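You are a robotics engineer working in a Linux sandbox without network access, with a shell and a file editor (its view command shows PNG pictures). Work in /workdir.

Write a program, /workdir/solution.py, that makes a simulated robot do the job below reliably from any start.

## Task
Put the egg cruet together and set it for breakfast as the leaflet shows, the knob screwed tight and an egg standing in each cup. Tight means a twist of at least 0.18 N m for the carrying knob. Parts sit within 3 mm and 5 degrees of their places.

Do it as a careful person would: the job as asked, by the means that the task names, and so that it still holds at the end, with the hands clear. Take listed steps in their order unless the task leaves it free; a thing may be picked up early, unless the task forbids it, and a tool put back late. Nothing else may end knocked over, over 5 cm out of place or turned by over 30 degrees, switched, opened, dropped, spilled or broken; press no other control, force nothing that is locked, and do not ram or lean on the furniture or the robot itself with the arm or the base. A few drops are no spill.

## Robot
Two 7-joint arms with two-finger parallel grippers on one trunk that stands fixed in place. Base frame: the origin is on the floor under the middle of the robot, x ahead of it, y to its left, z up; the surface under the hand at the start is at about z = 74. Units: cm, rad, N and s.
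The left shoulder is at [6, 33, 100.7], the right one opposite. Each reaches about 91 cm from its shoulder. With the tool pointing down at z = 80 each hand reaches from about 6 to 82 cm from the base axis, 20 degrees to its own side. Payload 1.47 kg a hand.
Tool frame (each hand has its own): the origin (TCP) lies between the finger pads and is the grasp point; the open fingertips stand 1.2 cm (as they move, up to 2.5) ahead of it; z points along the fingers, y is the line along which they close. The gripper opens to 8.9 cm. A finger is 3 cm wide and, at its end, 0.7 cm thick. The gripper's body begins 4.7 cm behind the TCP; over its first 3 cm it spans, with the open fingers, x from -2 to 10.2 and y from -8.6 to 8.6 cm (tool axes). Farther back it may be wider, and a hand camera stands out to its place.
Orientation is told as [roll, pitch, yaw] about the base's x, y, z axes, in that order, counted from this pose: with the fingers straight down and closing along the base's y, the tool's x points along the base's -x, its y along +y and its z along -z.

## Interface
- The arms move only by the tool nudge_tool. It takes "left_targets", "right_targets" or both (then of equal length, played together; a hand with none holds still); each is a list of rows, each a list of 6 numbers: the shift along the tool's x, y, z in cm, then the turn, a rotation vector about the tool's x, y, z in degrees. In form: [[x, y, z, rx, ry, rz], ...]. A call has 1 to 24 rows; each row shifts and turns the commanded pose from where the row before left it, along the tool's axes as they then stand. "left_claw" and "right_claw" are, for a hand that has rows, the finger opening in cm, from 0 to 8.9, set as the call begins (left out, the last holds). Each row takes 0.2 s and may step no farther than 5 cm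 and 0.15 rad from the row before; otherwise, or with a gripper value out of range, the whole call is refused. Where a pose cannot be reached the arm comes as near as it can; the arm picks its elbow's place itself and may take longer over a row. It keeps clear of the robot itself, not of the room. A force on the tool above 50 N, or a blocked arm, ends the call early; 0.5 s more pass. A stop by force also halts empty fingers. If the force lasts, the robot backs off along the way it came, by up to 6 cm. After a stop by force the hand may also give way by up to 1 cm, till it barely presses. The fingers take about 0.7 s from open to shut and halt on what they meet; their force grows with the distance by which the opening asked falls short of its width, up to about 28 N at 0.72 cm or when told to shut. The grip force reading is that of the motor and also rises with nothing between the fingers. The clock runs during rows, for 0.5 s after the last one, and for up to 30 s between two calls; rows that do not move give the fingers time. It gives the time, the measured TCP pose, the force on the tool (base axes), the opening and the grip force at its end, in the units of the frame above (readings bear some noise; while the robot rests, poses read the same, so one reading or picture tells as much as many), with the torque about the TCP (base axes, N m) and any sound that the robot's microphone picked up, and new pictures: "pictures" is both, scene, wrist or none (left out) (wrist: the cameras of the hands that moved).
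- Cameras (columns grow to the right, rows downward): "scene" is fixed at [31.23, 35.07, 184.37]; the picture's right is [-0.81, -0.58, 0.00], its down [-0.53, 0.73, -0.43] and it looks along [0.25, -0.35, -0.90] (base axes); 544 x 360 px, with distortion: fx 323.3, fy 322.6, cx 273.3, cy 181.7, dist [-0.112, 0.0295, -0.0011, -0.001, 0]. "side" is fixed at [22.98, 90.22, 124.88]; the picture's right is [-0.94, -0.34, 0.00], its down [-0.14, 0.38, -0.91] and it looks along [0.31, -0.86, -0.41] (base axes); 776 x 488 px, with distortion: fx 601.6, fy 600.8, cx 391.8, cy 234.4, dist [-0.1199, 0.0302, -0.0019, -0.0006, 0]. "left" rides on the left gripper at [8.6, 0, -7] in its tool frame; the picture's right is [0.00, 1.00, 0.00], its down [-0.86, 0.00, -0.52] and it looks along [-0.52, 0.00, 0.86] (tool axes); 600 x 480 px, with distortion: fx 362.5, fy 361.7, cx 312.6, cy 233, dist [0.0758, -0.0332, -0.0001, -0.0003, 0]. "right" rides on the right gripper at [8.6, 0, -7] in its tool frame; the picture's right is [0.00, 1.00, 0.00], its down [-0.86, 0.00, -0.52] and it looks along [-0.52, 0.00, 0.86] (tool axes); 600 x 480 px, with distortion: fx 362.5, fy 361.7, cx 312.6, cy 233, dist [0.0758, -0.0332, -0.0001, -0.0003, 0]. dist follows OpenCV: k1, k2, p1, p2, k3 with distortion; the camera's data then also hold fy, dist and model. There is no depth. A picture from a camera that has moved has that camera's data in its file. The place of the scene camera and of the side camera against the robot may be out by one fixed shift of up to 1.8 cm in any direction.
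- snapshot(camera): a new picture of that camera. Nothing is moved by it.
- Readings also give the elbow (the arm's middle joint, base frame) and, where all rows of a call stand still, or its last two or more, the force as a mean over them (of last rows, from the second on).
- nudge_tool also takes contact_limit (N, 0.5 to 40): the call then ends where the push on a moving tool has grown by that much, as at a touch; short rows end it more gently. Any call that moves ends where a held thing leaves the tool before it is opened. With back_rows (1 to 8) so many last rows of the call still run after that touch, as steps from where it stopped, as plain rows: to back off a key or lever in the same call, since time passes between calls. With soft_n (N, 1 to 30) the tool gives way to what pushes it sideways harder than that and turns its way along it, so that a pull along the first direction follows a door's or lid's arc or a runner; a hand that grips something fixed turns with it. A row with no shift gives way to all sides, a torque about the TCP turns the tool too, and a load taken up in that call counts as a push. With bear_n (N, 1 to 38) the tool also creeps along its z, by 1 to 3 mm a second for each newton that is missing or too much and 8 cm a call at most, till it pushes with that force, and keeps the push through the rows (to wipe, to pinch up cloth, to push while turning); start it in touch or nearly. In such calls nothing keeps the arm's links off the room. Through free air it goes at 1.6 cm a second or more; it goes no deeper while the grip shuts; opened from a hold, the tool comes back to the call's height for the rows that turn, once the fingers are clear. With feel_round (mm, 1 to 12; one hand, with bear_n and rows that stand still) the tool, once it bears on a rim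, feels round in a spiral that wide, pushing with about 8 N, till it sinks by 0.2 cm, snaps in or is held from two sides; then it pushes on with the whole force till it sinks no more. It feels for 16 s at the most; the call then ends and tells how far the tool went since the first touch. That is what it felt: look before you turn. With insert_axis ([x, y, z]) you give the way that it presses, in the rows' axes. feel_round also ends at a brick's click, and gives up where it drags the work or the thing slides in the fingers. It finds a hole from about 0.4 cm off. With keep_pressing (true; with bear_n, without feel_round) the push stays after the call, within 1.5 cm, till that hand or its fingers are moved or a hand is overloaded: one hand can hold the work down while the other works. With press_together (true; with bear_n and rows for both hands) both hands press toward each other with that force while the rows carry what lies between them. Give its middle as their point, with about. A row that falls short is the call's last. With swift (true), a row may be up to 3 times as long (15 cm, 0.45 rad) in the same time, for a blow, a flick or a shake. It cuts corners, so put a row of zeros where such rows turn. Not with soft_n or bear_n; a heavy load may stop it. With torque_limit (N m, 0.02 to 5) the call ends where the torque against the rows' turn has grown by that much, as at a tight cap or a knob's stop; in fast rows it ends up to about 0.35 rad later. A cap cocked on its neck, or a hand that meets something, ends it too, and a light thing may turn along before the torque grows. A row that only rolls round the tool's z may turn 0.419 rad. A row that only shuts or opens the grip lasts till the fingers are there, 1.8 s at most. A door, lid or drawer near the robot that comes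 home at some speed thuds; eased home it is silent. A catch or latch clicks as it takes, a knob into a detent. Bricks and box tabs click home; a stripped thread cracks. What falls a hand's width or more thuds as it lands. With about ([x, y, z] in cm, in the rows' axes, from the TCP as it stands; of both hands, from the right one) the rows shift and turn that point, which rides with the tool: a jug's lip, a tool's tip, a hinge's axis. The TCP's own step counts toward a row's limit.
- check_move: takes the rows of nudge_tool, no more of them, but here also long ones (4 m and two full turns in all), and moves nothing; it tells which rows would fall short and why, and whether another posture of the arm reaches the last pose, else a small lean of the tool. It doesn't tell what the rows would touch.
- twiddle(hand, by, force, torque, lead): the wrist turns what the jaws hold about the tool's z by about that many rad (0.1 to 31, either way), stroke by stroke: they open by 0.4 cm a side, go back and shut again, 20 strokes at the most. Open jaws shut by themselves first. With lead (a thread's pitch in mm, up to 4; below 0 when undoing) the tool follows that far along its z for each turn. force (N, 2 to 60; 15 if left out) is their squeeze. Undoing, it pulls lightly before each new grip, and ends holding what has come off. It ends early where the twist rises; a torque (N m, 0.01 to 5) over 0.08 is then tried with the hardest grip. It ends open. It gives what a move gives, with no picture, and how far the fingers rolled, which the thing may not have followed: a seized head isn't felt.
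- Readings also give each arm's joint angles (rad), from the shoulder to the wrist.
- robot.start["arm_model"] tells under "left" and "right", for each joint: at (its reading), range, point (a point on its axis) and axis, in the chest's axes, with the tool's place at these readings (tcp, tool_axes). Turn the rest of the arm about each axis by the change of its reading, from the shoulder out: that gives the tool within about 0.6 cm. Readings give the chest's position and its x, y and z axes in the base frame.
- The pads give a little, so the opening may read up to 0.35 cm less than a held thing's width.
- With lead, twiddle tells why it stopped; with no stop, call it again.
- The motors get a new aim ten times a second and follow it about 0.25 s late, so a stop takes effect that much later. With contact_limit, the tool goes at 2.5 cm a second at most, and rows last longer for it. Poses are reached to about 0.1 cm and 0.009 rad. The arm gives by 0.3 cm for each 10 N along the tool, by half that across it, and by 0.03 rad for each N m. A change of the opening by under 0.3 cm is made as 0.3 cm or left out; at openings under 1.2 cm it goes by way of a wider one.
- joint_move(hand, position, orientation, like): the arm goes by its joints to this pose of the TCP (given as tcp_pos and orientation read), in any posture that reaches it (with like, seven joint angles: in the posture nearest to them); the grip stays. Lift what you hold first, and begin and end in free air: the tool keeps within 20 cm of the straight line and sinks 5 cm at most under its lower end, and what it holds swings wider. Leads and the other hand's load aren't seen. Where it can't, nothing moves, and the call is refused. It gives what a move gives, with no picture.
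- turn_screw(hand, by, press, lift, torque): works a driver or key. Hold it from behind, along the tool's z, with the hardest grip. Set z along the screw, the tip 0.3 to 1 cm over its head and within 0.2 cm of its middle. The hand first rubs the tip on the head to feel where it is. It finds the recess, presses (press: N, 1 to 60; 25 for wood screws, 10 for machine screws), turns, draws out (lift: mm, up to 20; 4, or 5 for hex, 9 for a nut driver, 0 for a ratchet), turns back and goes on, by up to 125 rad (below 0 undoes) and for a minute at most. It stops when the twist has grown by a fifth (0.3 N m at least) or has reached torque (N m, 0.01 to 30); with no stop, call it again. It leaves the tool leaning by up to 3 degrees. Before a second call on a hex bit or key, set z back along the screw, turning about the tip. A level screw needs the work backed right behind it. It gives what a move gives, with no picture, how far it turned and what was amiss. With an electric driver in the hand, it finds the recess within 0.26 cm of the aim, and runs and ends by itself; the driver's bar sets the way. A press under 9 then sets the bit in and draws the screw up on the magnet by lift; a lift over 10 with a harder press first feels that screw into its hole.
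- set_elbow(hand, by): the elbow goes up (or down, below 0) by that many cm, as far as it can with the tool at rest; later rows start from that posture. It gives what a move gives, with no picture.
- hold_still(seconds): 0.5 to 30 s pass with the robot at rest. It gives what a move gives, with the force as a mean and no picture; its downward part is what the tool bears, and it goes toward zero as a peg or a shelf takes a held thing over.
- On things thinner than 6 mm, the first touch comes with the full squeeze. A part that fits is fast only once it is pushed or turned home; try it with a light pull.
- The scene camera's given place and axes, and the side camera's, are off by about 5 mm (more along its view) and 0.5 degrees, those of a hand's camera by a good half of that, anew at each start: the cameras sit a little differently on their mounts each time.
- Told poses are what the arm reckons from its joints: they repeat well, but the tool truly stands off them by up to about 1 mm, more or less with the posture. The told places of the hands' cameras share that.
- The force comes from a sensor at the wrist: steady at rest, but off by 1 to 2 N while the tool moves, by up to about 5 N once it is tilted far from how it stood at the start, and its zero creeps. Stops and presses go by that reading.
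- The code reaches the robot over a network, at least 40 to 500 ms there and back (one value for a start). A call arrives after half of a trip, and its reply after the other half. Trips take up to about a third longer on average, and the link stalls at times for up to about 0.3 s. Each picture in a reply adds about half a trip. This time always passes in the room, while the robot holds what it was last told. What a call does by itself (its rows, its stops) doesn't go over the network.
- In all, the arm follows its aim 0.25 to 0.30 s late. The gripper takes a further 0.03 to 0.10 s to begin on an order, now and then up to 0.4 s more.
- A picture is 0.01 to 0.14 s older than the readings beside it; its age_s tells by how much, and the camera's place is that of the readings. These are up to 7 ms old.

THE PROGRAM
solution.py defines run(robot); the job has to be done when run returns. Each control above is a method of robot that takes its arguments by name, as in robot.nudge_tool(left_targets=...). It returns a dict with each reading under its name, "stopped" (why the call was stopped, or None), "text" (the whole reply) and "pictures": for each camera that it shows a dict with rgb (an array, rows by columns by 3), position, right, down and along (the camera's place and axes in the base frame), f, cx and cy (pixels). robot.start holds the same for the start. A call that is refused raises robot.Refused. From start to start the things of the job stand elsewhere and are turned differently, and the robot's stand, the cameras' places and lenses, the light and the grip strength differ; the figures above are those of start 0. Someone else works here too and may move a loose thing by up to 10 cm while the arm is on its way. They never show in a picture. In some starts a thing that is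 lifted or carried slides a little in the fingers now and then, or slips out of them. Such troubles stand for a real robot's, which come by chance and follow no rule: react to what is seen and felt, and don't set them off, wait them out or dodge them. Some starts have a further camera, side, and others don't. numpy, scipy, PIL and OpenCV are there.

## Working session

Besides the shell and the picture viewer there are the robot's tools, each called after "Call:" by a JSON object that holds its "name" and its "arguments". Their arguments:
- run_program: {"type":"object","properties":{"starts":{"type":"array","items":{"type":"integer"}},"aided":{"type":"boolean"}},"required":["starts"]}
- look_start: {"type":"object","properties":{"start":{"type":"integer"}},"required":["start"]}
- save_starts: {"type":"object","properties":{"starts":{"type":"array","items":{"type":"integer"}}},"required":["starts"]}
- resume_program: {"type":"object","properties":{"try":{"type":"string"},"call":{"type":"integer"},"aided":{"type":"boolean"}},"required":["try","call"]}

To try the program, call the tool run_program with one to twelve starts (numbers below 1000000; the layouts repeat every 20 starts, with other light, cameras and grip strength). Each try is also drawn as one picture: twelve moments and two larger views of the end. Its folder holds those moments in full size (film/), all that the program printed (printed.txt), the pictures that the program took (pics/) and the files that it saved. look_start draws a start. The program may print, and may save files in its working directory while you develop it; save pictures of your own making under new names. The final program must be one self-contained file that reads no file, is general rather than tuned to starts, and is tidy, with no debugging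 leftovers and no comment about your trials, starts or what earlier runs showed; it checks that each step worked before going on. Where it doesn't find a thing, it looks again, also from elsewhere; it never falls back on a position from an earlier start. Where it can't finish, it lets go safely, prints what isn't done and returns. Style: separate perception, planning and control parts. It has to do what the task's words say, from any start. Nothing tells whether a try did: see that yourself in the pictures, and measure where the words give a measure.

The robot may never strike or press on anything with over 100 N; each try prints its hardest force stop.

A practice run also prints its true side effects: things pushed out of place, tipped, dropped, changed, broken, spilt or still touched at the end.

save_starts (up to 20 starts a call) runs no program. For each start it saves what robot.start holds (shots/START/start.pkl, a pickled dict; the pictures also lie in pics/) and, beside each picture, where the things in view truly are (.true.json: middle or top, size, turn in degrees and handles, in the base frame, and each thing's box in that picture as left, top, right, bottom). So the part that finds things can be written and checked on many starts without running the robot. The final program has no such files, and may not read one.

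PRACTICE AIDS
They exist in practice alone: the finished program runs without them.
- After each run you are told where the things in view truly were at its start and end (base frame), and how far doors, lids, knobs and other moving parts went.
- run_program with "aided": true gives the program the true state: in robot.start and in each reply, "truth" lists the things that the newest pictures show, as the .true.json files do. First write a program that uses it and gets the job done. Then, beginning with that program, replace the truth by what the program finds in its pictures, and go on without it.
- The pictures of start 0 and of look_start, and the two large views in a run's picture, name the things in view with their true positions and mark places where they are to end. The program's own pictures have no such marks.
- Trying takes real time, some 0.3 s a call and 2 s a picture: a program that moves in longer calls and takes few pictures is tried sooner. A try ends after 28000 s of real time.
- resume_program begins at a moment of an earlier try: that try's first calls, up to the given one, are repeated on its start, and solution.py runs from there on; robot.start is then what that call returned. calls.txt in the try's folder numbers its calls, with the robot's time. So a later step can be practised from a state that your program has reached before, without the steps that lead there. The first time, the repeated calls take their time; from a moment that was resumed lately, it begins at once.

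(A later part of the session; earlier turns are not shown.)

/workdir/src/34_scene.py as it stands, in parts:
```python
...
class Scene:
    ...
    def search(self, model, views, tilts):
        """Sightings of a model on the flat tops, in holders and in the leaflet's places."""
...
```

View /workdir/tmp/a.png

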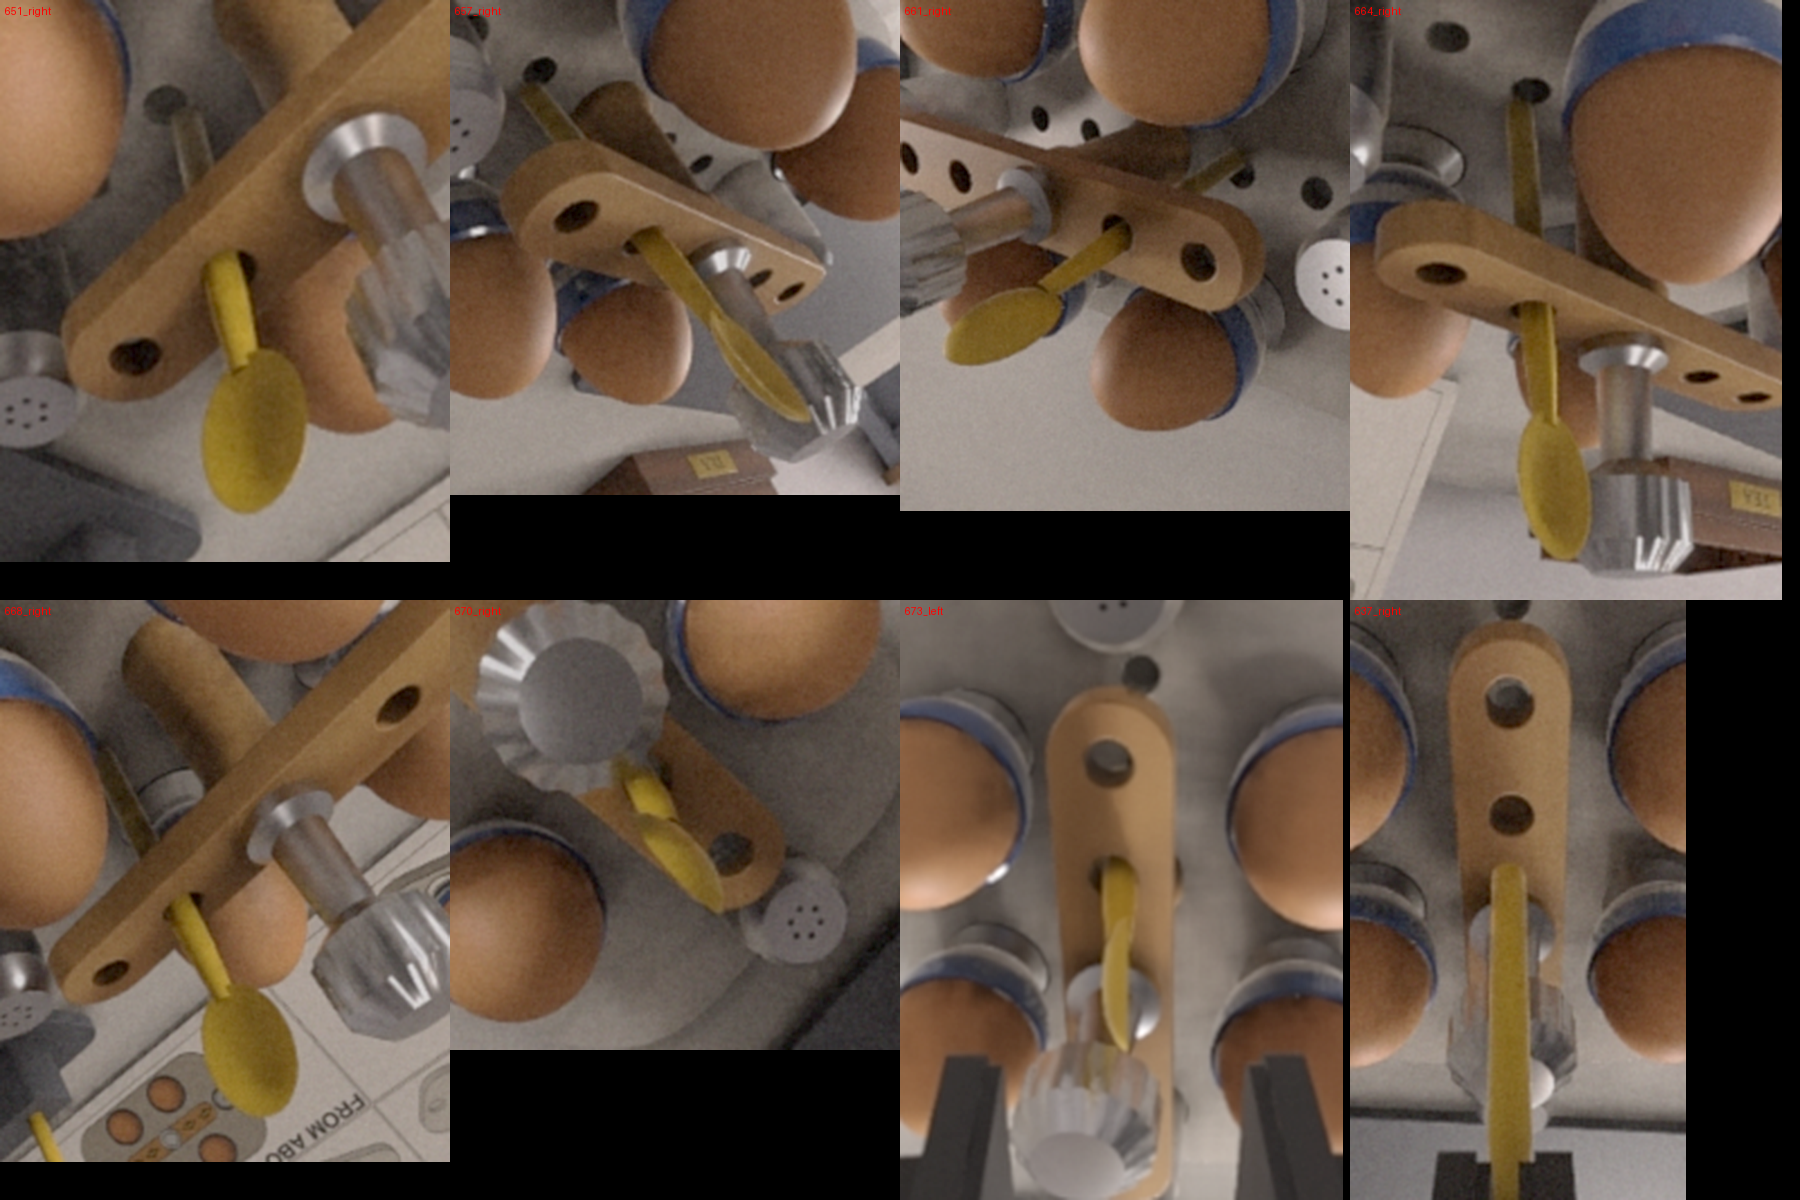

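```bash
cd /workdir; python - <<'E'
import glob,re
for f in sorted(glob.glob('runs/02[2-7]_*/log.txt')):
    L=open(f).read().split('\n'); on=False; blk=[]
    def flush():
        if any('felt' in l or 'pushed' in l for l in blk) and len(blk)<22:
            print(f.split('/')[1]); [print('   ',re.sub(' +',' ',l)[:170]) for l in blk]
    for l in L:
        if '] plan ' in l:
            flush(); blk=[]; on='plan spoon' in l and 'bar' not in l
        if on and re.search(r'\] (lowered|pushed|felt|plan|TROUBLE|SLIP|follow|closed)',l): blk.append(l)
    flush()
E
ls runs/027_start113/*.pkl | wc -l; du -sh runs; df -h /workdir | tail -1
```

```text
022_start73
    [562 1336 90] plan spoon 4 ['R:0.2+0.2+0.4(t1>0)']
    [574 1360 90] follow spoon [ 0.23 -0.12 -0. -0.06 0.09 0. ] [ 1.04 1.43 -0.11] q 0.74 0.46 still 0.54 was 0.50 SLID
    [576 1365 90] lowered [-0.07 -0.08 6.65] [ 0.8 -0.7 0.3] 0.43
    [577 1366 90] pushed [-0.02 -0.04 6.64] [-0.5 -1.2 7.2]
    [578 1373 90] felt [-0.17 -0.01 0.78] [ 0. -0.7 0.3]
    [579 1376 90] lowered [-0.09 0. -0.03] [0.4 0.8 0.5] 0.43
022_start75
    [772 2084 229] plan spoon 2 ['R:0.2+0.2+0.4(t1>0)']
    [782 2103 229] follow spoon [ 0.11 0.12 -0. -0.01 -0.08 0. ] [-0.96 0.57 0.08] q 0.74 0.44 still 0.49 was 0.67 SLID
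    [785 2112 229] lowered [-0.09 -0.08 0.62] [-0.5 2.1 0.2] 0.45
    [786 2113 229] pushed [-0.07 -0.03 -0.07] [-0.3 2.4 0.8]
023_start61
    [566 1338 115] plan spoon 2 ['R:0.2+1.0+3.1(t15>15)']
    [579 1365 116] follow spoon [-0.04 0. 0.08 0.09 -0.02 0.04] [-0.09 -0.67 0.02] q 0.55 0.59 still 0.58 was 0.51 
    [581 1369 116] lowered [ 0.05 -0.02 6.68] [-0.3 1.3 -0.9] 0.45
    [582 1371 116] pushed [ 0.07 -0.03 6.68] [-1. 0.7 6.4]
    [583 1382 116] felt [-0.12 0.29 0.74] [-0.7 0.8 -1.1]
    [584 1385 116] lowered [-0.09 0.38 -0.03] [-0.4 1.6 -0.5] 0.45
023_start64
    [519 1124 104] plan spoon 1 ['R:0.2+1.2+0.9(t1>0)']
    [534 1154 104] lowered [0.12 0.02 1.5 ] [-0.3 0.2 0.5] 0.43
    [535 1155 104] pushed [0.18 0.04 1.51] [-1. -0.6 6.1]
    [536 1172 104] felt [0.41 0.14 1.37] [-1.9 0.6 5.3]
    [542 1182 104] lowered [ 0.09 -0.02 8.08] [-0.6 -0.2 0.4] 0.49
    [543 1183 104] pushed [ 0.09 -0.01 8.08] [-0.8 -0.1 5.9]
    [544 1200 104] felt [ 0.03 -0.34 7.97] [-1.2 1. 6.6]
    [550 1207 104] lowered [-0. 0.05 7.98] [-0.9 0.3 0.1] 0.49
    [551 1208 104] pushed [0.03 0.03 7.97] [-0.8 -0.1 6.2]
    [552 1225 104] felt [ 0.02 -0.24 7.83] [-0.9 1.1 6. ]
    [554 1228 104] TROUBLE the spoon doesn't go into its place
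    [560 1237 105] lowered [ 0.03 -0. 4.17] [-1.5 -0.5 -0.6] 0.49
    [561 1238 105] pushed [ 0.03 -0. 4.17] [-2.3 -0.2 7.1]
    [562 1255 105] felt [ 0.1 -0.28 4.06] [-0.6 0.1 4.9]
    [568 1263 105] lowered [-0.02 0.02 4.06] [-1.1 0.3 0.5] 0.49
    [569 1264 105] pushed [0.03 0.02 4.06] [-2.3 -0.2 5.7]
    [570 1281 105] felt [ 0.06 -0.3 3.95] [0.6 0.2 4.5]
    [576 1288 105] lowered [0.07 0.04 3.94] [-1.3 0.2 -0.2] 0.49
    [577 1290 105] pushed [0.03 0.03 3.93] [-2.6 0. 6.3]
    [578 1307 105] felt [0.31 0.04 3.86] [-1.8 0.3 4.8]
023_start64
    [724 1596 142] plan spoon 3 ['R:0.2+1.8+2.1(t8>7)']
    [735 1616 143] follow spoon [ 0.28 -0.15 -0.04 -0.12 0.12 0.02] [ 1.28 1.97 -0.13] q 0.65 0.50 still 0.48 was 0.58 SLID
    [737 1620 143] lowered [-0.01 0.01 6.5 ] [-0.5 -0.7 -0.3] 0.43
    [738 1622 143] pushed [ 0.01 -0.01 6.5 ] [-1.6 -1.6 6. ]
    [739 1629 143] felt [-0.17 -0.28 0.6 ] [-1.5 -0.8 -0.8]
    [740 1632 143] lowered [-0.12 -0.26 -0.19] [-0.3 -1. -0.3] 0.43
023_start70
    [500 1139 109] plan spoon 1 ['R:0.2+0.2+0.9(t7>7)']
    [515 1169 110] lowered [0.06 0.05 6.48] [-0.3 -1. -0.6] 0.44
    [516 1171 110] pushed [0.02 0.06 5.73] [-0.4 -1.4 -0.8]
    [518 1178 110] lowered [ 0.05 0.06 -0.1 ] [-0.2 -1. -0.6] 0.44
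024_start94
    [577 1445 224] plan spoon 1 ['R:0.2+0.2+0.4(t2>0)']
    [588 1467 224] follow spoon [-0.16 0.07 -0.01 0.16 0.01 -0. ] [-0.33 -1.55 0.06] q 0.62 0.69 still 0.51 was 0.72 
    [590 1472 224] lowered [-0.05 -0.08 6.26] [0.1 0.6 0.1] 0.44
    [591 1474 224] pushed [-0.08 -0.03 5.12] [ 0.4 0.7 -0.2]
    [593 1480 224] lowered [-0.02 -0.02 -0.16] [-0.9 0. 4. ] 0.44
025_start99
    [703 1768 132] plan spoon 3 ['R:0.2+2.2+3.0(t15>15)']
    [710 1786 132] closed spoon 0.65 [ 0.44 1.03 -0.01] [-0.03 -0.04 -0. ]
    [716 1798 132] follow spoon [ 0.09 -0.18 0.02 0.02 0.13 0.05] [ 1.42 0.39 -0.47] q 0.76 0.59 still 0.45 was 0.62 SLID
    [718 1804 132] lowered [0. 0.07 6.53] [ 0.2 -0.4 -0.4] 0.53
    [719 1806 132] pushed [0.02 0.04 6.53] [-0.5 -0.8 6.7]
    [720 1823 133] felt [0.29 0.09 6.55] [-0.9 0.6 5.1]
    [724 1829 133] follow spoon [ 0.21 0.05 -0.05 -0.07 -0.05 0.03] [-0.43 1.43 0.14] q 0.64 0.55 still 0.60 was 0.76 
    [726 1834 133] lowered [-0.01 -0.01 6.56] [ 0.5 0.1 -0.6] 0.48
    [727 1836 133] pushed [ 0.03 -0.01 6.56] [-0.6 -1.2 6.7]
    [728 1850 133] felt [-0.15 -0.6 0.68] [ 0.3 0. -0.6]
    [729 1853 133] lowered [-0.09 -0.57 -0.11] [ 1.1 0. -0.3] 0.44
025_start99
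    [745 1886 134] plan spoon 4 ['R:0.2+1.7+4.7(t16>15)']
    [752 1903 134] closed spoon 0.44 [-0.41 0.9 -0.93] [-0.09 0.08 -0.05]
    [758 1914 134] follow spoon [-0.41 -0.04 0.14 0.17 0.01 -0.01] [ 0.18 -2.95 -0.18] q 0.78 0.70 still 0.66 was 0.67 
    [760 1919 134] lowered [ 0.06 -0.04 6.46] [ 0.4 0.3 -1. ] 0.44
    [761 1921 134] pushed [ 0.1 -0.04 6.46] [-1.5 -1.3 6.6]
    [762 1927 134] felt [-0.17 -0.24 0.72] [ 0.1 -0.4 -0.7]
    [763 1929 134] lowered [-0.17 -0.17 0.52] [ 0.8 0. -0.8] 0.48
026_start106
    [698 1521 154] plan spoon 3 ['R:0.2+2.0+2.5(t23>22)']
    [704 1534 154] closed spoon 0.43 [ 0.01 0.38 -0.56] [-0.01 -0.02 -0.06]
    [709 1543 155] follow spoon [-0.16 -0.05 -0.04 -0.06 0.08 -0.08] [ 0.61 -0.49 -0.21] q 0.69 0.54 still 0.55 was 0.60 
    [711 1548 155] lowered [-0. 0.04 6.53] [ 0.9 0. -0.3] 0.43
    [712 1550 155] pushed [-0.01 0.06 6.06] [ 0.5 -0.6 0. ]
    [713 1555 155] lowered [-0.01 0.03 0.11] [ 1.4 -2.5 -0.7] 0.43
026_start110
    [795 1632 141] plan spoon 4 ['R:0.2+0.4+2.9(t22>23)']
    [799 1640 141] closed spoon 0.43 [ 0.52 0.18 -0.53] [ 0.01 -0.01 -0.09]
    [807 1655 141] follow spoon [-0.26 -0.09 0.04 -0.11 0.05 -0.02] [ 0.58 -0.84 -0.37] q 0.62 0.59 still 0.60 was 0.74 
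    [809 1660 141] lowered [ 0.08 -0.08 6.68] [ 1.4 -0.2 -0.1] 0.43
    [810 1661 141] pushed [ 0.1 -0.06 6.68] [ 0.6 -1.7 5.8]
    [811 1669 141] felt [-0.01 -0.47 -0.03] [ 1.5 -0.6 -0.4]
027_start103
    [882 2012 170] plan spoon 1 ['R:0.2+0.5+0.9(t6>7)']
    [889 2028 170] closed spoon 0.44 [ 0.72 1.03 -0.51] [-0.02 0.02 -0.03]
    [895 2037 170] follow spoon [-0.25 0.08 0.11 0.4 -0.02 0.04] [-0.5 -3.21 0.03] q 0.69 0.53 still 0.61 was 0.58 
    [898 2046 170] lowered [0.03 0.07 1.51] [ 0.1 0.4 -0.5] 0.48
    [899 2048 170] pushed [0.05 0.14 0.91] [-0.4 1.4 3.7]
    [900 2049 170] lowered [0.07 0.14 0.91] [1.5 1.7 0.1] 0.48
    [901 2051 170] pushed [0.1 0.14 0.91] [-0.6 0.9 6.7]
    [902 2068 170] felt [0.35 0.61 0.89] [-1.5 -1.7 6. ]
027_start103
    [1316 2977 283] plan spoon 3 ['R:2.5+1.5+2.8(t16>75)@t0', 'R:0.2+1.7+0.3(t0>0)']
    [1323 2994 283] closed spoon 0.68 [ 0.08 -0.06 -0.02] [ 0.04 -0.02 0.01]
    [1330 3007 283] follow spoon [-0.02 -0.02 0.01 -0.01 0.02 0.04] [-1.28 -0.14 0.51] q 0.89 0.53 still 0.84 was 0.85 
    [1332 3011 283] lowered [ 0.06 -0.01 3.15] [ 0.8 -0.2 -0.2] 0.68
    [1333 3013 283] pushed [ 0.12 -0.02 3.11] [-0.4 -0.9 6.4]
    [1334 3026 283] SLIP 0.68 0.00 [ 71.43 -28.99 83.01]
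    [1334 3026 283] TROUBLE the spoon slipped out of the fingers
027_start113
    [652 1408 104] plan spoon 4 ['R:0.2+0.2+0.5(t1>0)']
    [656 1417 104] closed spoon 0.44 [-0.01 1.09 -0.52] [ 0. 0.02 -0.03]
    [664 1430 104] follow spoon [ 0.41 -0.18 -0.09 -0.48 0.15 -0.05] [ 1.64 4.32 -0.05] q 0.75 0.44 still 0.33 was 0.52 SLID
    [666 1435 104] lowered [0. 0.01 6.69] [ 0.2 -0.4 1. ] 0.44
    [667 1436 104] pushed [0.02 0.04 6.69] [-0.9 -0.9 6. ]
    [668 1453 104] felt [0.15 0.19 6.63] [-2. -1.2 5.8]
    [672 1458 104] follow spoon [ 0.01 -0.02 -0.01 -0. 0.01 -0.01] [0.14 0.07 0.05] q 0.63 0.44 still 0.62 was 0.75 
    [674 1462 104] lowered [0.01 0.03 6.61] [ 0.3 -0.2 0.9] 0.44
    [675 1464 104] pushed [0.04 0.04 6.61] [-1.3 -0.3 6.2]
    [676 1484 104] felt [-0.15 0.25 0.69] [-0.1 -0.8 0.5]
    [677 1485 104] lowered [-0.13 0.26 0.69] [-0.2 -0.5 0.7] 0.44
    [678 1486 104] pushed [-0.1 0.27 0.69] [-2. -2. 6.4]
    [679 1503 104] felt [-0.29 0.16 0.65] [-0.4 0.8 3.1]
027_start113
    [700 1535 107] plan spoon 4 ['R:0.2+0.3+0.5(t7>0)']
    [704 1544 107] closed spoon 0.44 [-0.03 -0.18 -0.31] [ 0.02 0.01 -0.02]
    [708 1552 107] follow spoon [ 0.57 -0.07 -0.06 -0.44 0.08 -0.02] [0.74 4.96 0.03] q 0.82 0.46 still 0.70 was 0.00 
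    [710 1557 107] lowered [0.02 0.01 6.58] [0.3 0.1 0.9] 0.44
    [711 1558 107] pushed [0.06 0.04 6.58] [-0.8 -0.9 5.9]
    [712 1567 107] felt [-0.01 -0.36 0.7 ] [-0.2 -0.2 0.7]
    [713 1570 107] lowered [ 0.03 -0.3 -0.12] [-0.1 0.4 1. ] 0.44
107
18G	runs
/dev/vda        252G   20G   62G  25% /
```

```bash
cd /workdir; cat src/32_fit.py src/30_view.py
```

```text
@dataclass
class Trace:
    """A model's visible edge points in one view, set against the edges of the picture."""
    points: np.ndarray
    normals: np.ndarray
    gradients: np.ndarray
    offsets: np.ndarray
    lengths: np.ndarray
    sureness: np.ndarray
    in_sight: float

    def jacobian(self, pivot):
        """How the offsets answer to a shift and to a turn about the pivot."""
        return np.hstack([self.gradients, np.cross(self.points - pivot, self.gradients)])


def trace(model, pose, view, blockers, reach, drift=(0, 0)):
    points, tangents, shows = (part[0] for part in model.edges(place(inverse(pose), view.eye)[None]))
    points, tangents = place(pose, points[shows]), tangents[shows] @ pose[:3, :3].T
    clear = view.sees(points, blockers)
    if clear.sum() < 8:
        return None
    points, tangents = points[clear], tangents[clear]
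    pixels, depth = view.project(points)
    along = view.project(points + 0.01 * tangents)[0] - pixels
    normals = unit(along[:, ::-1] * [1, -1])
    gradients = np.column_stack([normals * view.focal, -((pixels - view.centre) * normals).sum(1)])
    offsets, sureness = view.find_edges(pixels + drift, normals, reach)
    lengths = np.minimum(np.linalg.norm(along, axis=1) * depth / (0.01 * view.focal[0]), 1)
    return Trace(points, normals, gradients / depth[:, None] @ view.pose[:3, :3].T,
                 offsets, lengths, sureness, clear.mean())


def robust_step(jacobian, offsets, weights, prior, excess, reach):
    """Least squares that gives up on stray edges; prior is an information matrix, excess the way from its mean."""
    step = np.zeros(jacobian.shape[1])
    for scale in np.geomspace(reach, max(0.3 * reach, 0.9), 5):
        trust = 0.5 * weights / (1 + ((offsets - jacobian @ step) / scale) ** 2) ** 2
        step = np.linalg.solve(jacobian.T @ (jacobian * trust[:, None]) + prior,
                               jacobian.T @ (trust * offsets) - prior @ excess)
    return step


@dataclass
class Fit:
    """A pose with the share of its outline that lies on edges and of its paint that is right.

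    Sight counts the views that had it in sight, each by the share of the outline it could see.
    """
    pose: np.ndarray
    outline: float = 0.0
    paint: float = 0.0
    sight: float = 0.0

    @property
    def quality(self):
        return self.outline * (0.3 + 0.7 * self.paint) * min(1.0, 0.5 + self.sight)


FREE = (1.0, 1.0, 1.0, 0.3, 0.3, 0.3)
LEVEL = (1.0, 1.0, 0.05, 0.002, 0.002, 0.1)
SQUARE = (1.0, 1.0, 0.01, 0.002, 0.002, 0.1)
NUDGED = (0.15, 0.15, 0.005, 5e-4, 5e-4, 3e-3)
SLIDING = (0.3, 0.3, 0.005, 5e-4, 5e-4, 0.03)
SHIFTED = (0.3, 0.3, 0.15, 5e-4, 5e-4, 0.01)


def fit(model, pose, views, blockers=NOTHING, spread=FREE, axes=np.eye(3), reaches=(6, 4, 3, 2)):
    """Pull a pose onto the edges in the views; spread says how far it may go, along and about the axes.

    Each view but the last may be a pixel or so off, so the result agrees best with the last one.
    """
    slack = np.repeat([1.2] * (len(views) - 1) + [0.3], 2)
    prior = np.diag(np.concatenate([np.zeros(6), slack ** -2]))
    basis = np.kron(np.eye(2), axes)
    prior[:6, :6] = basis @ np.diag(np.array(spread) ** -2.0) @ basis.T
    excess = np.zeros(len(prior))
    for reach in reaches:
        pivot = model.centre(pose)
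        traces = {k: t for k, view in enumerate(views)
                  if (t := trace(model, pose, view, blockers, reach, excess[6 + 2 * k:8 + 2 * k]))}
        if not traces:
            return Fit(pose)
        jacobian = np.vstack([np.hstack([t.jacobian(pivot), np.kron(np.eye(len(views))[k], t.normals)])
                              for k, t in traces.items()])
        offsets, lengths, sureness = (np.concatenate([getattr(t, name) for t in traces.values()])
                                      for name in ("offsets", "lengths", "sureness"))
        step = robust_step(jacobian, offsets, lengths * sureness, prior, excess, reach)
        excess += step
        pose = moved(pose, step[:6], pivot)
    on_edge = sureness * np.exp(-0.5 * ((offsets - jacobian @ step) / 1.1) ** 2)
    return Fit(pose, np.average(on_edge, weights=lengths), paint_agreement(model, pose, views, blockers),
               sum(t.in_sight for t in traces.values()))


def paint_agreement(model, pose, views, blockers):
    values = []
    for view in views:
        spots, paints, facing = model.paint(place(inverse(pose), view.eye)[None])
        spots = place(pose, spots)
        shows = facing[0] & view.sees(spots, blockers)
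        columns, rows = np.rint(view.project(spots[shows])[0]).clip(0, view.size - 1).astype(int).T
        values += list(view.cues[DIRECTIONS + paints[shows], rows, columns] / 255)
    return np.mean(values) if values else 0.5


def tones(pose, views, blockers):
    """How light the spots on a pot's body are against the pale things round it."""
    values = []
    for view in views:
        spots, _, facing = POT.paint(place(inverse(pose), view.eye)[None])
        spots = place(pose, spots[facing[0] & (spots[:, 2] < 4)])
        pixels = view.project(spots[view.sees(spots, blockers)])[0]
        values += list((view.lookup(view.image, pixels) / view.white).mean(1))
    return values


def spread_picks(weights, count):
    """For each row of weights, so many indices spread evenly over its weight."""
    sums = np.cumsum(weights + 1e-9, axis=1)
    marks = (np.arange(count) + 0.5) / count * sums[:, -1:]
    return (sums[:, None] < marks[..., None]).sum(2)


def match(model, poses, shifts, view, edge_count=48, paint_count=12):
    """How much the view looks like the model at each pose (rows) moved by each shift (columns)."""
    eyes = place(inverse(poses), view.eye - shifts.mean(0))
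    points, tangents, shows = model.edges(eyes)
    lengths = np.linalg.norm(np.cross(tangents, unit(eyes[:, None] - points)), axis=2)
    picks = spread_picks(shows * lengths, edge_count)[..., None]
    points, tangents = np.take_along_axis(points, picks, 1), np.take_along_axis(tangents, picks, 1)
    central = shift(*shifts.mean(0)) @ poses
    along = view.project(place(central, points + 0.01 * tangents))[0] - view.project(place(central, points))[0]
    directions = np.rint(np.arctan2(-along[..., 0], along[..., 1]) * DIRECTIONS / np.pi).astype(int) % DIRECTIONS
    spots, paints, facing = model.paint(eyes)
    picks = spread_picks(facing, paint_count)
    channels = np.concatenate([directions, DIRECTIONS + paints[picks]], 1).astype(np.int32)
    lens = view.pose[:3, :3] @ np.array([[view.focal[0], 0, 0], [0, view.focal[1], 0], [*(view.centre + 0.5), 1]])
    rays = ((place(poses, np.concatenate([points, spots[picks]], 1)) - view.eye) @ lens).astype(np.float32)
    steps = (shifts @ lens).astype(np.float32)
    depth = np.maximum(rays[..., 2:] + steps[:, 2], 1)
    columns, rows = (((rays[..., k:k + 1] + steps[:, k]) / depth).clip(0, int(view.size[k]) - 1).astype(np.int32)
                     for k in (0, 1))
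    values = view.cues.ravel().take((channels[..., None] * int(view.size[1]) + rows) * int(view.size[0]) + columns)
    return values[:, :edge_count].mean(1) / 255 * (0.3 + 0.7 * values[:, edge_count:].mean(1) / 255)


def best_matches(model, poses, shifts, views, count, apart=1.0):
    """The best scores over all views with their poses; each differs from the better ones in place or direction."""
    centres = model.centre(poses).mean(0) + shifts
    total, weight = np.zeros((len(poses), len(shifts))), np.full(len(shifts), 0.15)
    for view in views:
        sees = view.sees(centres) if model.height else np.ones(len(shifts), bool)
        if sees.any():
            total[:, sees] += match(model, poses, shifts[sees], view)
            weight += sees
    scores, found = total / weight, []
    for _ in range(count):
        row, column = np.unravel_index(scores.argmax(), scores.shape)
        if scores[row, column] <= 0:
            break
        found.append((scores[row, column], shift(*shifts[column]) @ poses[row]))
        alike = angle(poses[:, :3, 2], poses[row, :3, 2]) < 40
        scores[np.ix_(alike, np.linalg.norm(shifts - shifts[column], axis=1) <= apart)] = 0
    return found


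def calibrate(views, base):
    """The correction to a hand camera's told mount, and the base's pose, from views of the base."""
    spread = np.concatenate([[1, 1, 0.07, 0.002, 0.002, 0.1], [0.4] * 3, [0.007] * 3, [0.8] * 2 * len(views)])
    excess, mount = np.zeros(len(spread)), np.eye(4)
    sights = [fit(BASE, pose, [view], POST.at(pose), LEVEL[:2] + (0.5,) + LEVEL[3:]) for view in views
              for _, pose in best_matches(BASE, base[None], lattice(span(1.6, 0.1), span(1.6, 0.1)), [view], 1)]
    targets = []
    for view, sight in zip(views, sights):
        found = trace(BASE, sight.pose, view, POST.at(sight.pose), 2) if sight.quality > 0.35 else None
        if found:
            pixels = view.project(found.points)[0] + found.offsets[:, None] * found.normals
            targets.append((view, place(inverse(sight.pose), found.points), pixels, found))
    for reach in (30, 8, 3, 2) if targets else ():
        rows, offsets = [], []
        for k, (view, local, pixels, found) in enumerate(targets):
            view.pose = view.told @ mount
            camera = -found.jacobian(view.eye) @ np.kron(np.eye(2), view.pose[:3, :3])
            rows.append(np.hstack([found.jacobian(base[:3, 3]), camera, np.kron(np.eye(len(views))[k], found.normals)]))
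            miss = pixels - view.project(place(base, local))[0] - excess[12 + 2 * k:14 + 2 * k]
            offsets.append((miss * found.normals).sum(1))
        weights = np.concatenate([found.sureness * found.lengths for *_, found in targets])
        step = robust_step(np.vstack(rows), np.concatenate(offsets), weights, np.diag(spread ** -2), excess, reach)
        excess += step
        base, mount = moved(base, step[:6], base[:3, 3]), mount @ moved(np.eye(4), step[6:12], np.zeros(3))
    return mount, base, len(targets)


# ======================================================================================
# Perception
# ======================================================================================

DIRECTIONS = 8


def ramp(values, low, high):
    return np.clip((values - low) / (high - low), 0, 1)


class View:
    """An undistorted picture, the pose of its camera and what is known to block its sight."""

    def __init__(self, picture, mount=np.eye(4), offset=np.zeros(3)):
        axes = np.column_stack([picture["right"], picture["down"], picture["along"]])
        self.told = frame(Rotation.from_matrix(axes).as_matrix(), picture["position"] + offset)
        self.pose = self.told @ mount
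        self.focal = np.array([picture["f"], picture.get("fy", picture["f"])])
        self.centre = np.array([picture["cx"], picture["cy"]])
        lens = np.array([[self.focal[0], 0, self.centre[0]], [0, self.focal[1], self.centre[1]], [0, 0, 1]])
        raw = np.asarray(picture["rgb"], np.float32)
        self.size = np.array(raw.shape[1::-1])
        maps = cv2.initUndistortRectifyMap(lens, np.array(picture.get("dist", np.zeros(5))), None, lens,
                                           tuple(self.size), cv2.CV_32FC1)
        self.image = cv2.GaussianBlur(cv2.remap(raw, *maps, cv2.INTER_CUBIC, borderMode=cv2.BORDER_REPLICATE),
                                      (0, 0), 0.8)
        self.valid = np.all([(m > 3) & (m < limit - 4) for m, limit in zip(maps, self.size)], 0)
        self.valid[[0, -1]] = self.valid[:, [0, -1]] = False
        self.hand = NOTHING

    @property
    def eye(self):
        return self.pose[:3, 3]

    def project(self, points):
        """Pixels and depths of world points."""
        local = (points - self.eye) @ self.pose[:3, :3]
        depth = np.maximum(local[..., 2], 1e-3)
        return local[..., :2] / depth[..., None] * self.focal + self.centre, depth

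    def pixel_size(self, point):
        return np.linalg.norm(point - self.eye) / self.focal[0]

    def lookup(self, image, pixels):
        columns, rows = np.moveaxis(np.clip(np.rint(pixels), 0, self.size - 1).astype(int), -1, 0)
        return image[rows, columns]

    def sees(self, points, blockers=NOTHING):
        pixels, depth = self.project(points)
        return (depth > 1) & self.lookup(self.valid, pixels) & ~(self.hand + blockers).block(points, self.eye)

    @cached_property
    def grain(self):
        """Per pixel, the direction across the edge as a doubled-angle phasor as long as the contrast."""
        dx, dy = (cv2.Sobel(self.image, cv2.CV_32F, *order, scale=1 / 8) for order in ((1, 0), (0, 1)))
        real, imaginary = (cv2.blur(cv2.transform(part, np.full((1, 3), 1 / 3, np.float32)), (3, 3))
                           for part in (dx * dx - dy * dy, 2 * dx * dy))
        return ((real + 1j * imaginary) / np.maximum(np.hypot(real, imaginary), 1e-6) ** 0.5).astype(np.complex64)

    @cached_property
    def cues(self):
        """Maps, from 0 to 255, of edges in each direction and of each paint."""
        contrast, bearing = np.abs(self.grain) ** 2, np.angle(self.grain)
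        strength = contrast / (contrast + 10)
        edges = [strength * ramp(np.cos(bearing - np.float32(2 * np.pi * k / DIRECTIONS)), 0.45, 0.9)
                 for k in range(DIRECTIONS)]
        edges = [cv2.blur(cv2.dilate(edge, np.ones((3, 3))), (3, 3)) for edge in edges]
        return (255 * np.array(edges + self.paints()) * self.valid).astype(np.uint8)

    @cached_property
    def white(self):
        """The colour that pale grey things have in this picture, most of which is some shade of grey."""
        sample = np.maximum(self.image[::6, ::6].reshape(-1, 3), 0) + 1
        tints = unit(sample) / np.median(unit(sample), axis=0)
        neutral = sample[tints.max(1) < 1.4 * tints.min(1)]
        return np.median(neutral[neutral.sum(1) >= np.percentile(neutral.sum(1), 70)], axis=0)

    def paints(self):
        red, green, blue = np.moveaxis((self.image + 4) / (self.white + 4), 2, 0)
        warmth, redness, light = np.log(red / blue), np.log(red / green), (red + green + blue) / 3
        plain = 1 - ramp(np.abs(warmth), 0.3, 0.5)
        maps = {"tan": ramp(warmth, 0.35, 0.6) * ramp(redness, 0.12, 0.22),
                "brown": ramp(warmth, 0.3, 0.55) * ramp(redness, 0.25, 0.4),
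                "yellow": ramp(np.log(green / blue), 0.4, 0.7) * (1 - ramp(redness, 0.25, 0.35)),
                "blue": ramp(-warmth, 0.3, 0.6),
                "white": plain * ramp(light, 0.25, 0.5),
                "dark": plain * (1 - ramp(light, 0.5, 0.7)),
                "plain": plain}
        return [maps[name] for name in PAINTS]

    def hints(self, points, paints):
        """Whether there are edges among the points, in several directions, and one of the paints."""
        columns, rows = np.rint(self.project(points)[0]).clip(0, self.size - 1).astype(int).T
        cues = self.cues[:, rows, columns] > 128
        return cues[:DIRECTIONS].any(1).sum() > 3 and cues[DIRECTIONS + paints].any()

    def find_edges(self, pixels, normals, reach):
        """For each pixel, the offset along its normal to the likeliest edge, and how surely it is one."""
        offsets = np.arange(-reach - 1, reach + 1.01, 0.5)
        line = pixels[:, None] + offsets[:, None] * normals[:, None]
        aside = normals[:, None, ::-1] * [1.5, -1.5]
        profile = sum(cv2.remap(self.image, (line + k * aside).astype(np.float32), None, cv2.INTER_LINEAR,
                                borderMode=cv2.BORDER_REPLICATE) for k in (-1, 0, 1)) / 3
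        contrast = np.linalg.norm(profile[:, 2:] - profile[:, :-2], axis=2) / np.sqrt(3)
        before, middle, after = contrast[:, :-2], contrast[:, 1:-1], contrast[:, 2:]
        offsets = offsets[2:-2]
        merit = np.sqrt(middle) * np.exp(-0.7 * (offsets / reach) ** 2) * (middle >= before) * (middle > after)
        rows, best = np.arange(len(pixels)), merit.argmax(1)
        before, middle, after = before[rows, best], middle[rows, best], after[rows, best]
        between = np.clip(0.25 * (before - after) / np.minimum(before - 2 * middle + after, -1e-6), -0.5, 0.5)
        found = offsets[best] + between
        grain = self.lookup(self.grain, pixels + found[:, None] * normals)
        agreement = np.cos(np.angle(grain) - 2 * np.arctan2(normals[:, 1], normals[:, 0]))
        return found, middle ** 2 / (middle ** 2 + 6) * ramp(agreement, 0.3, 0.85) * (merit.max(1) > 0)
```

```bash
cd /workdir; python - <<'E'
from PIL import Image, ImageDraw
import json,glob,os
names=sorted((os.path.basename(f)[:-4] for f in glob.glob('runs/030_start137/pics/*.png') if 'scene' not in f and 'side' not in f),key=lambda n:int(n.split('_')[0]))
sel=[n for n in names if 780<=int(n.split('_')[0])<=1132]
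print(len(sel))
W=Image.new('RGB',(8*240,((len(sel)+7)//8)*192))
for i,n in enumerate(sel):
    im=Image.open(f'runs/030_start137/pics/{n}.png').convert('RGB').resize((240,192),Image.LANCZOS); ImageDraw.Draw(im).text((5,5),n,fill='red')
    W.paste(im,((i%8)*240,(i//8)*192))
W.save('tmp/a.png')
sel=[n for n in names if 1150<=int(n.split('_')[0])<=1570]
print(len(sel))
W=Image.new('RGB',(10*200,((len(sel)+9)//10)*160))
for i,n in enumerate(sel):
    im=Image.open(f'runs/030_start137/pics/{n}.png').convert('RGB').resize((200,160),Image.LANCZOS); ImageDraw.Draw(im).text((5,5),n,fill='red')
    W.paste(im,((i%10)*200,(i//10)*160))
W.save('tmp/b.png')
E
```

```text
43
95
```

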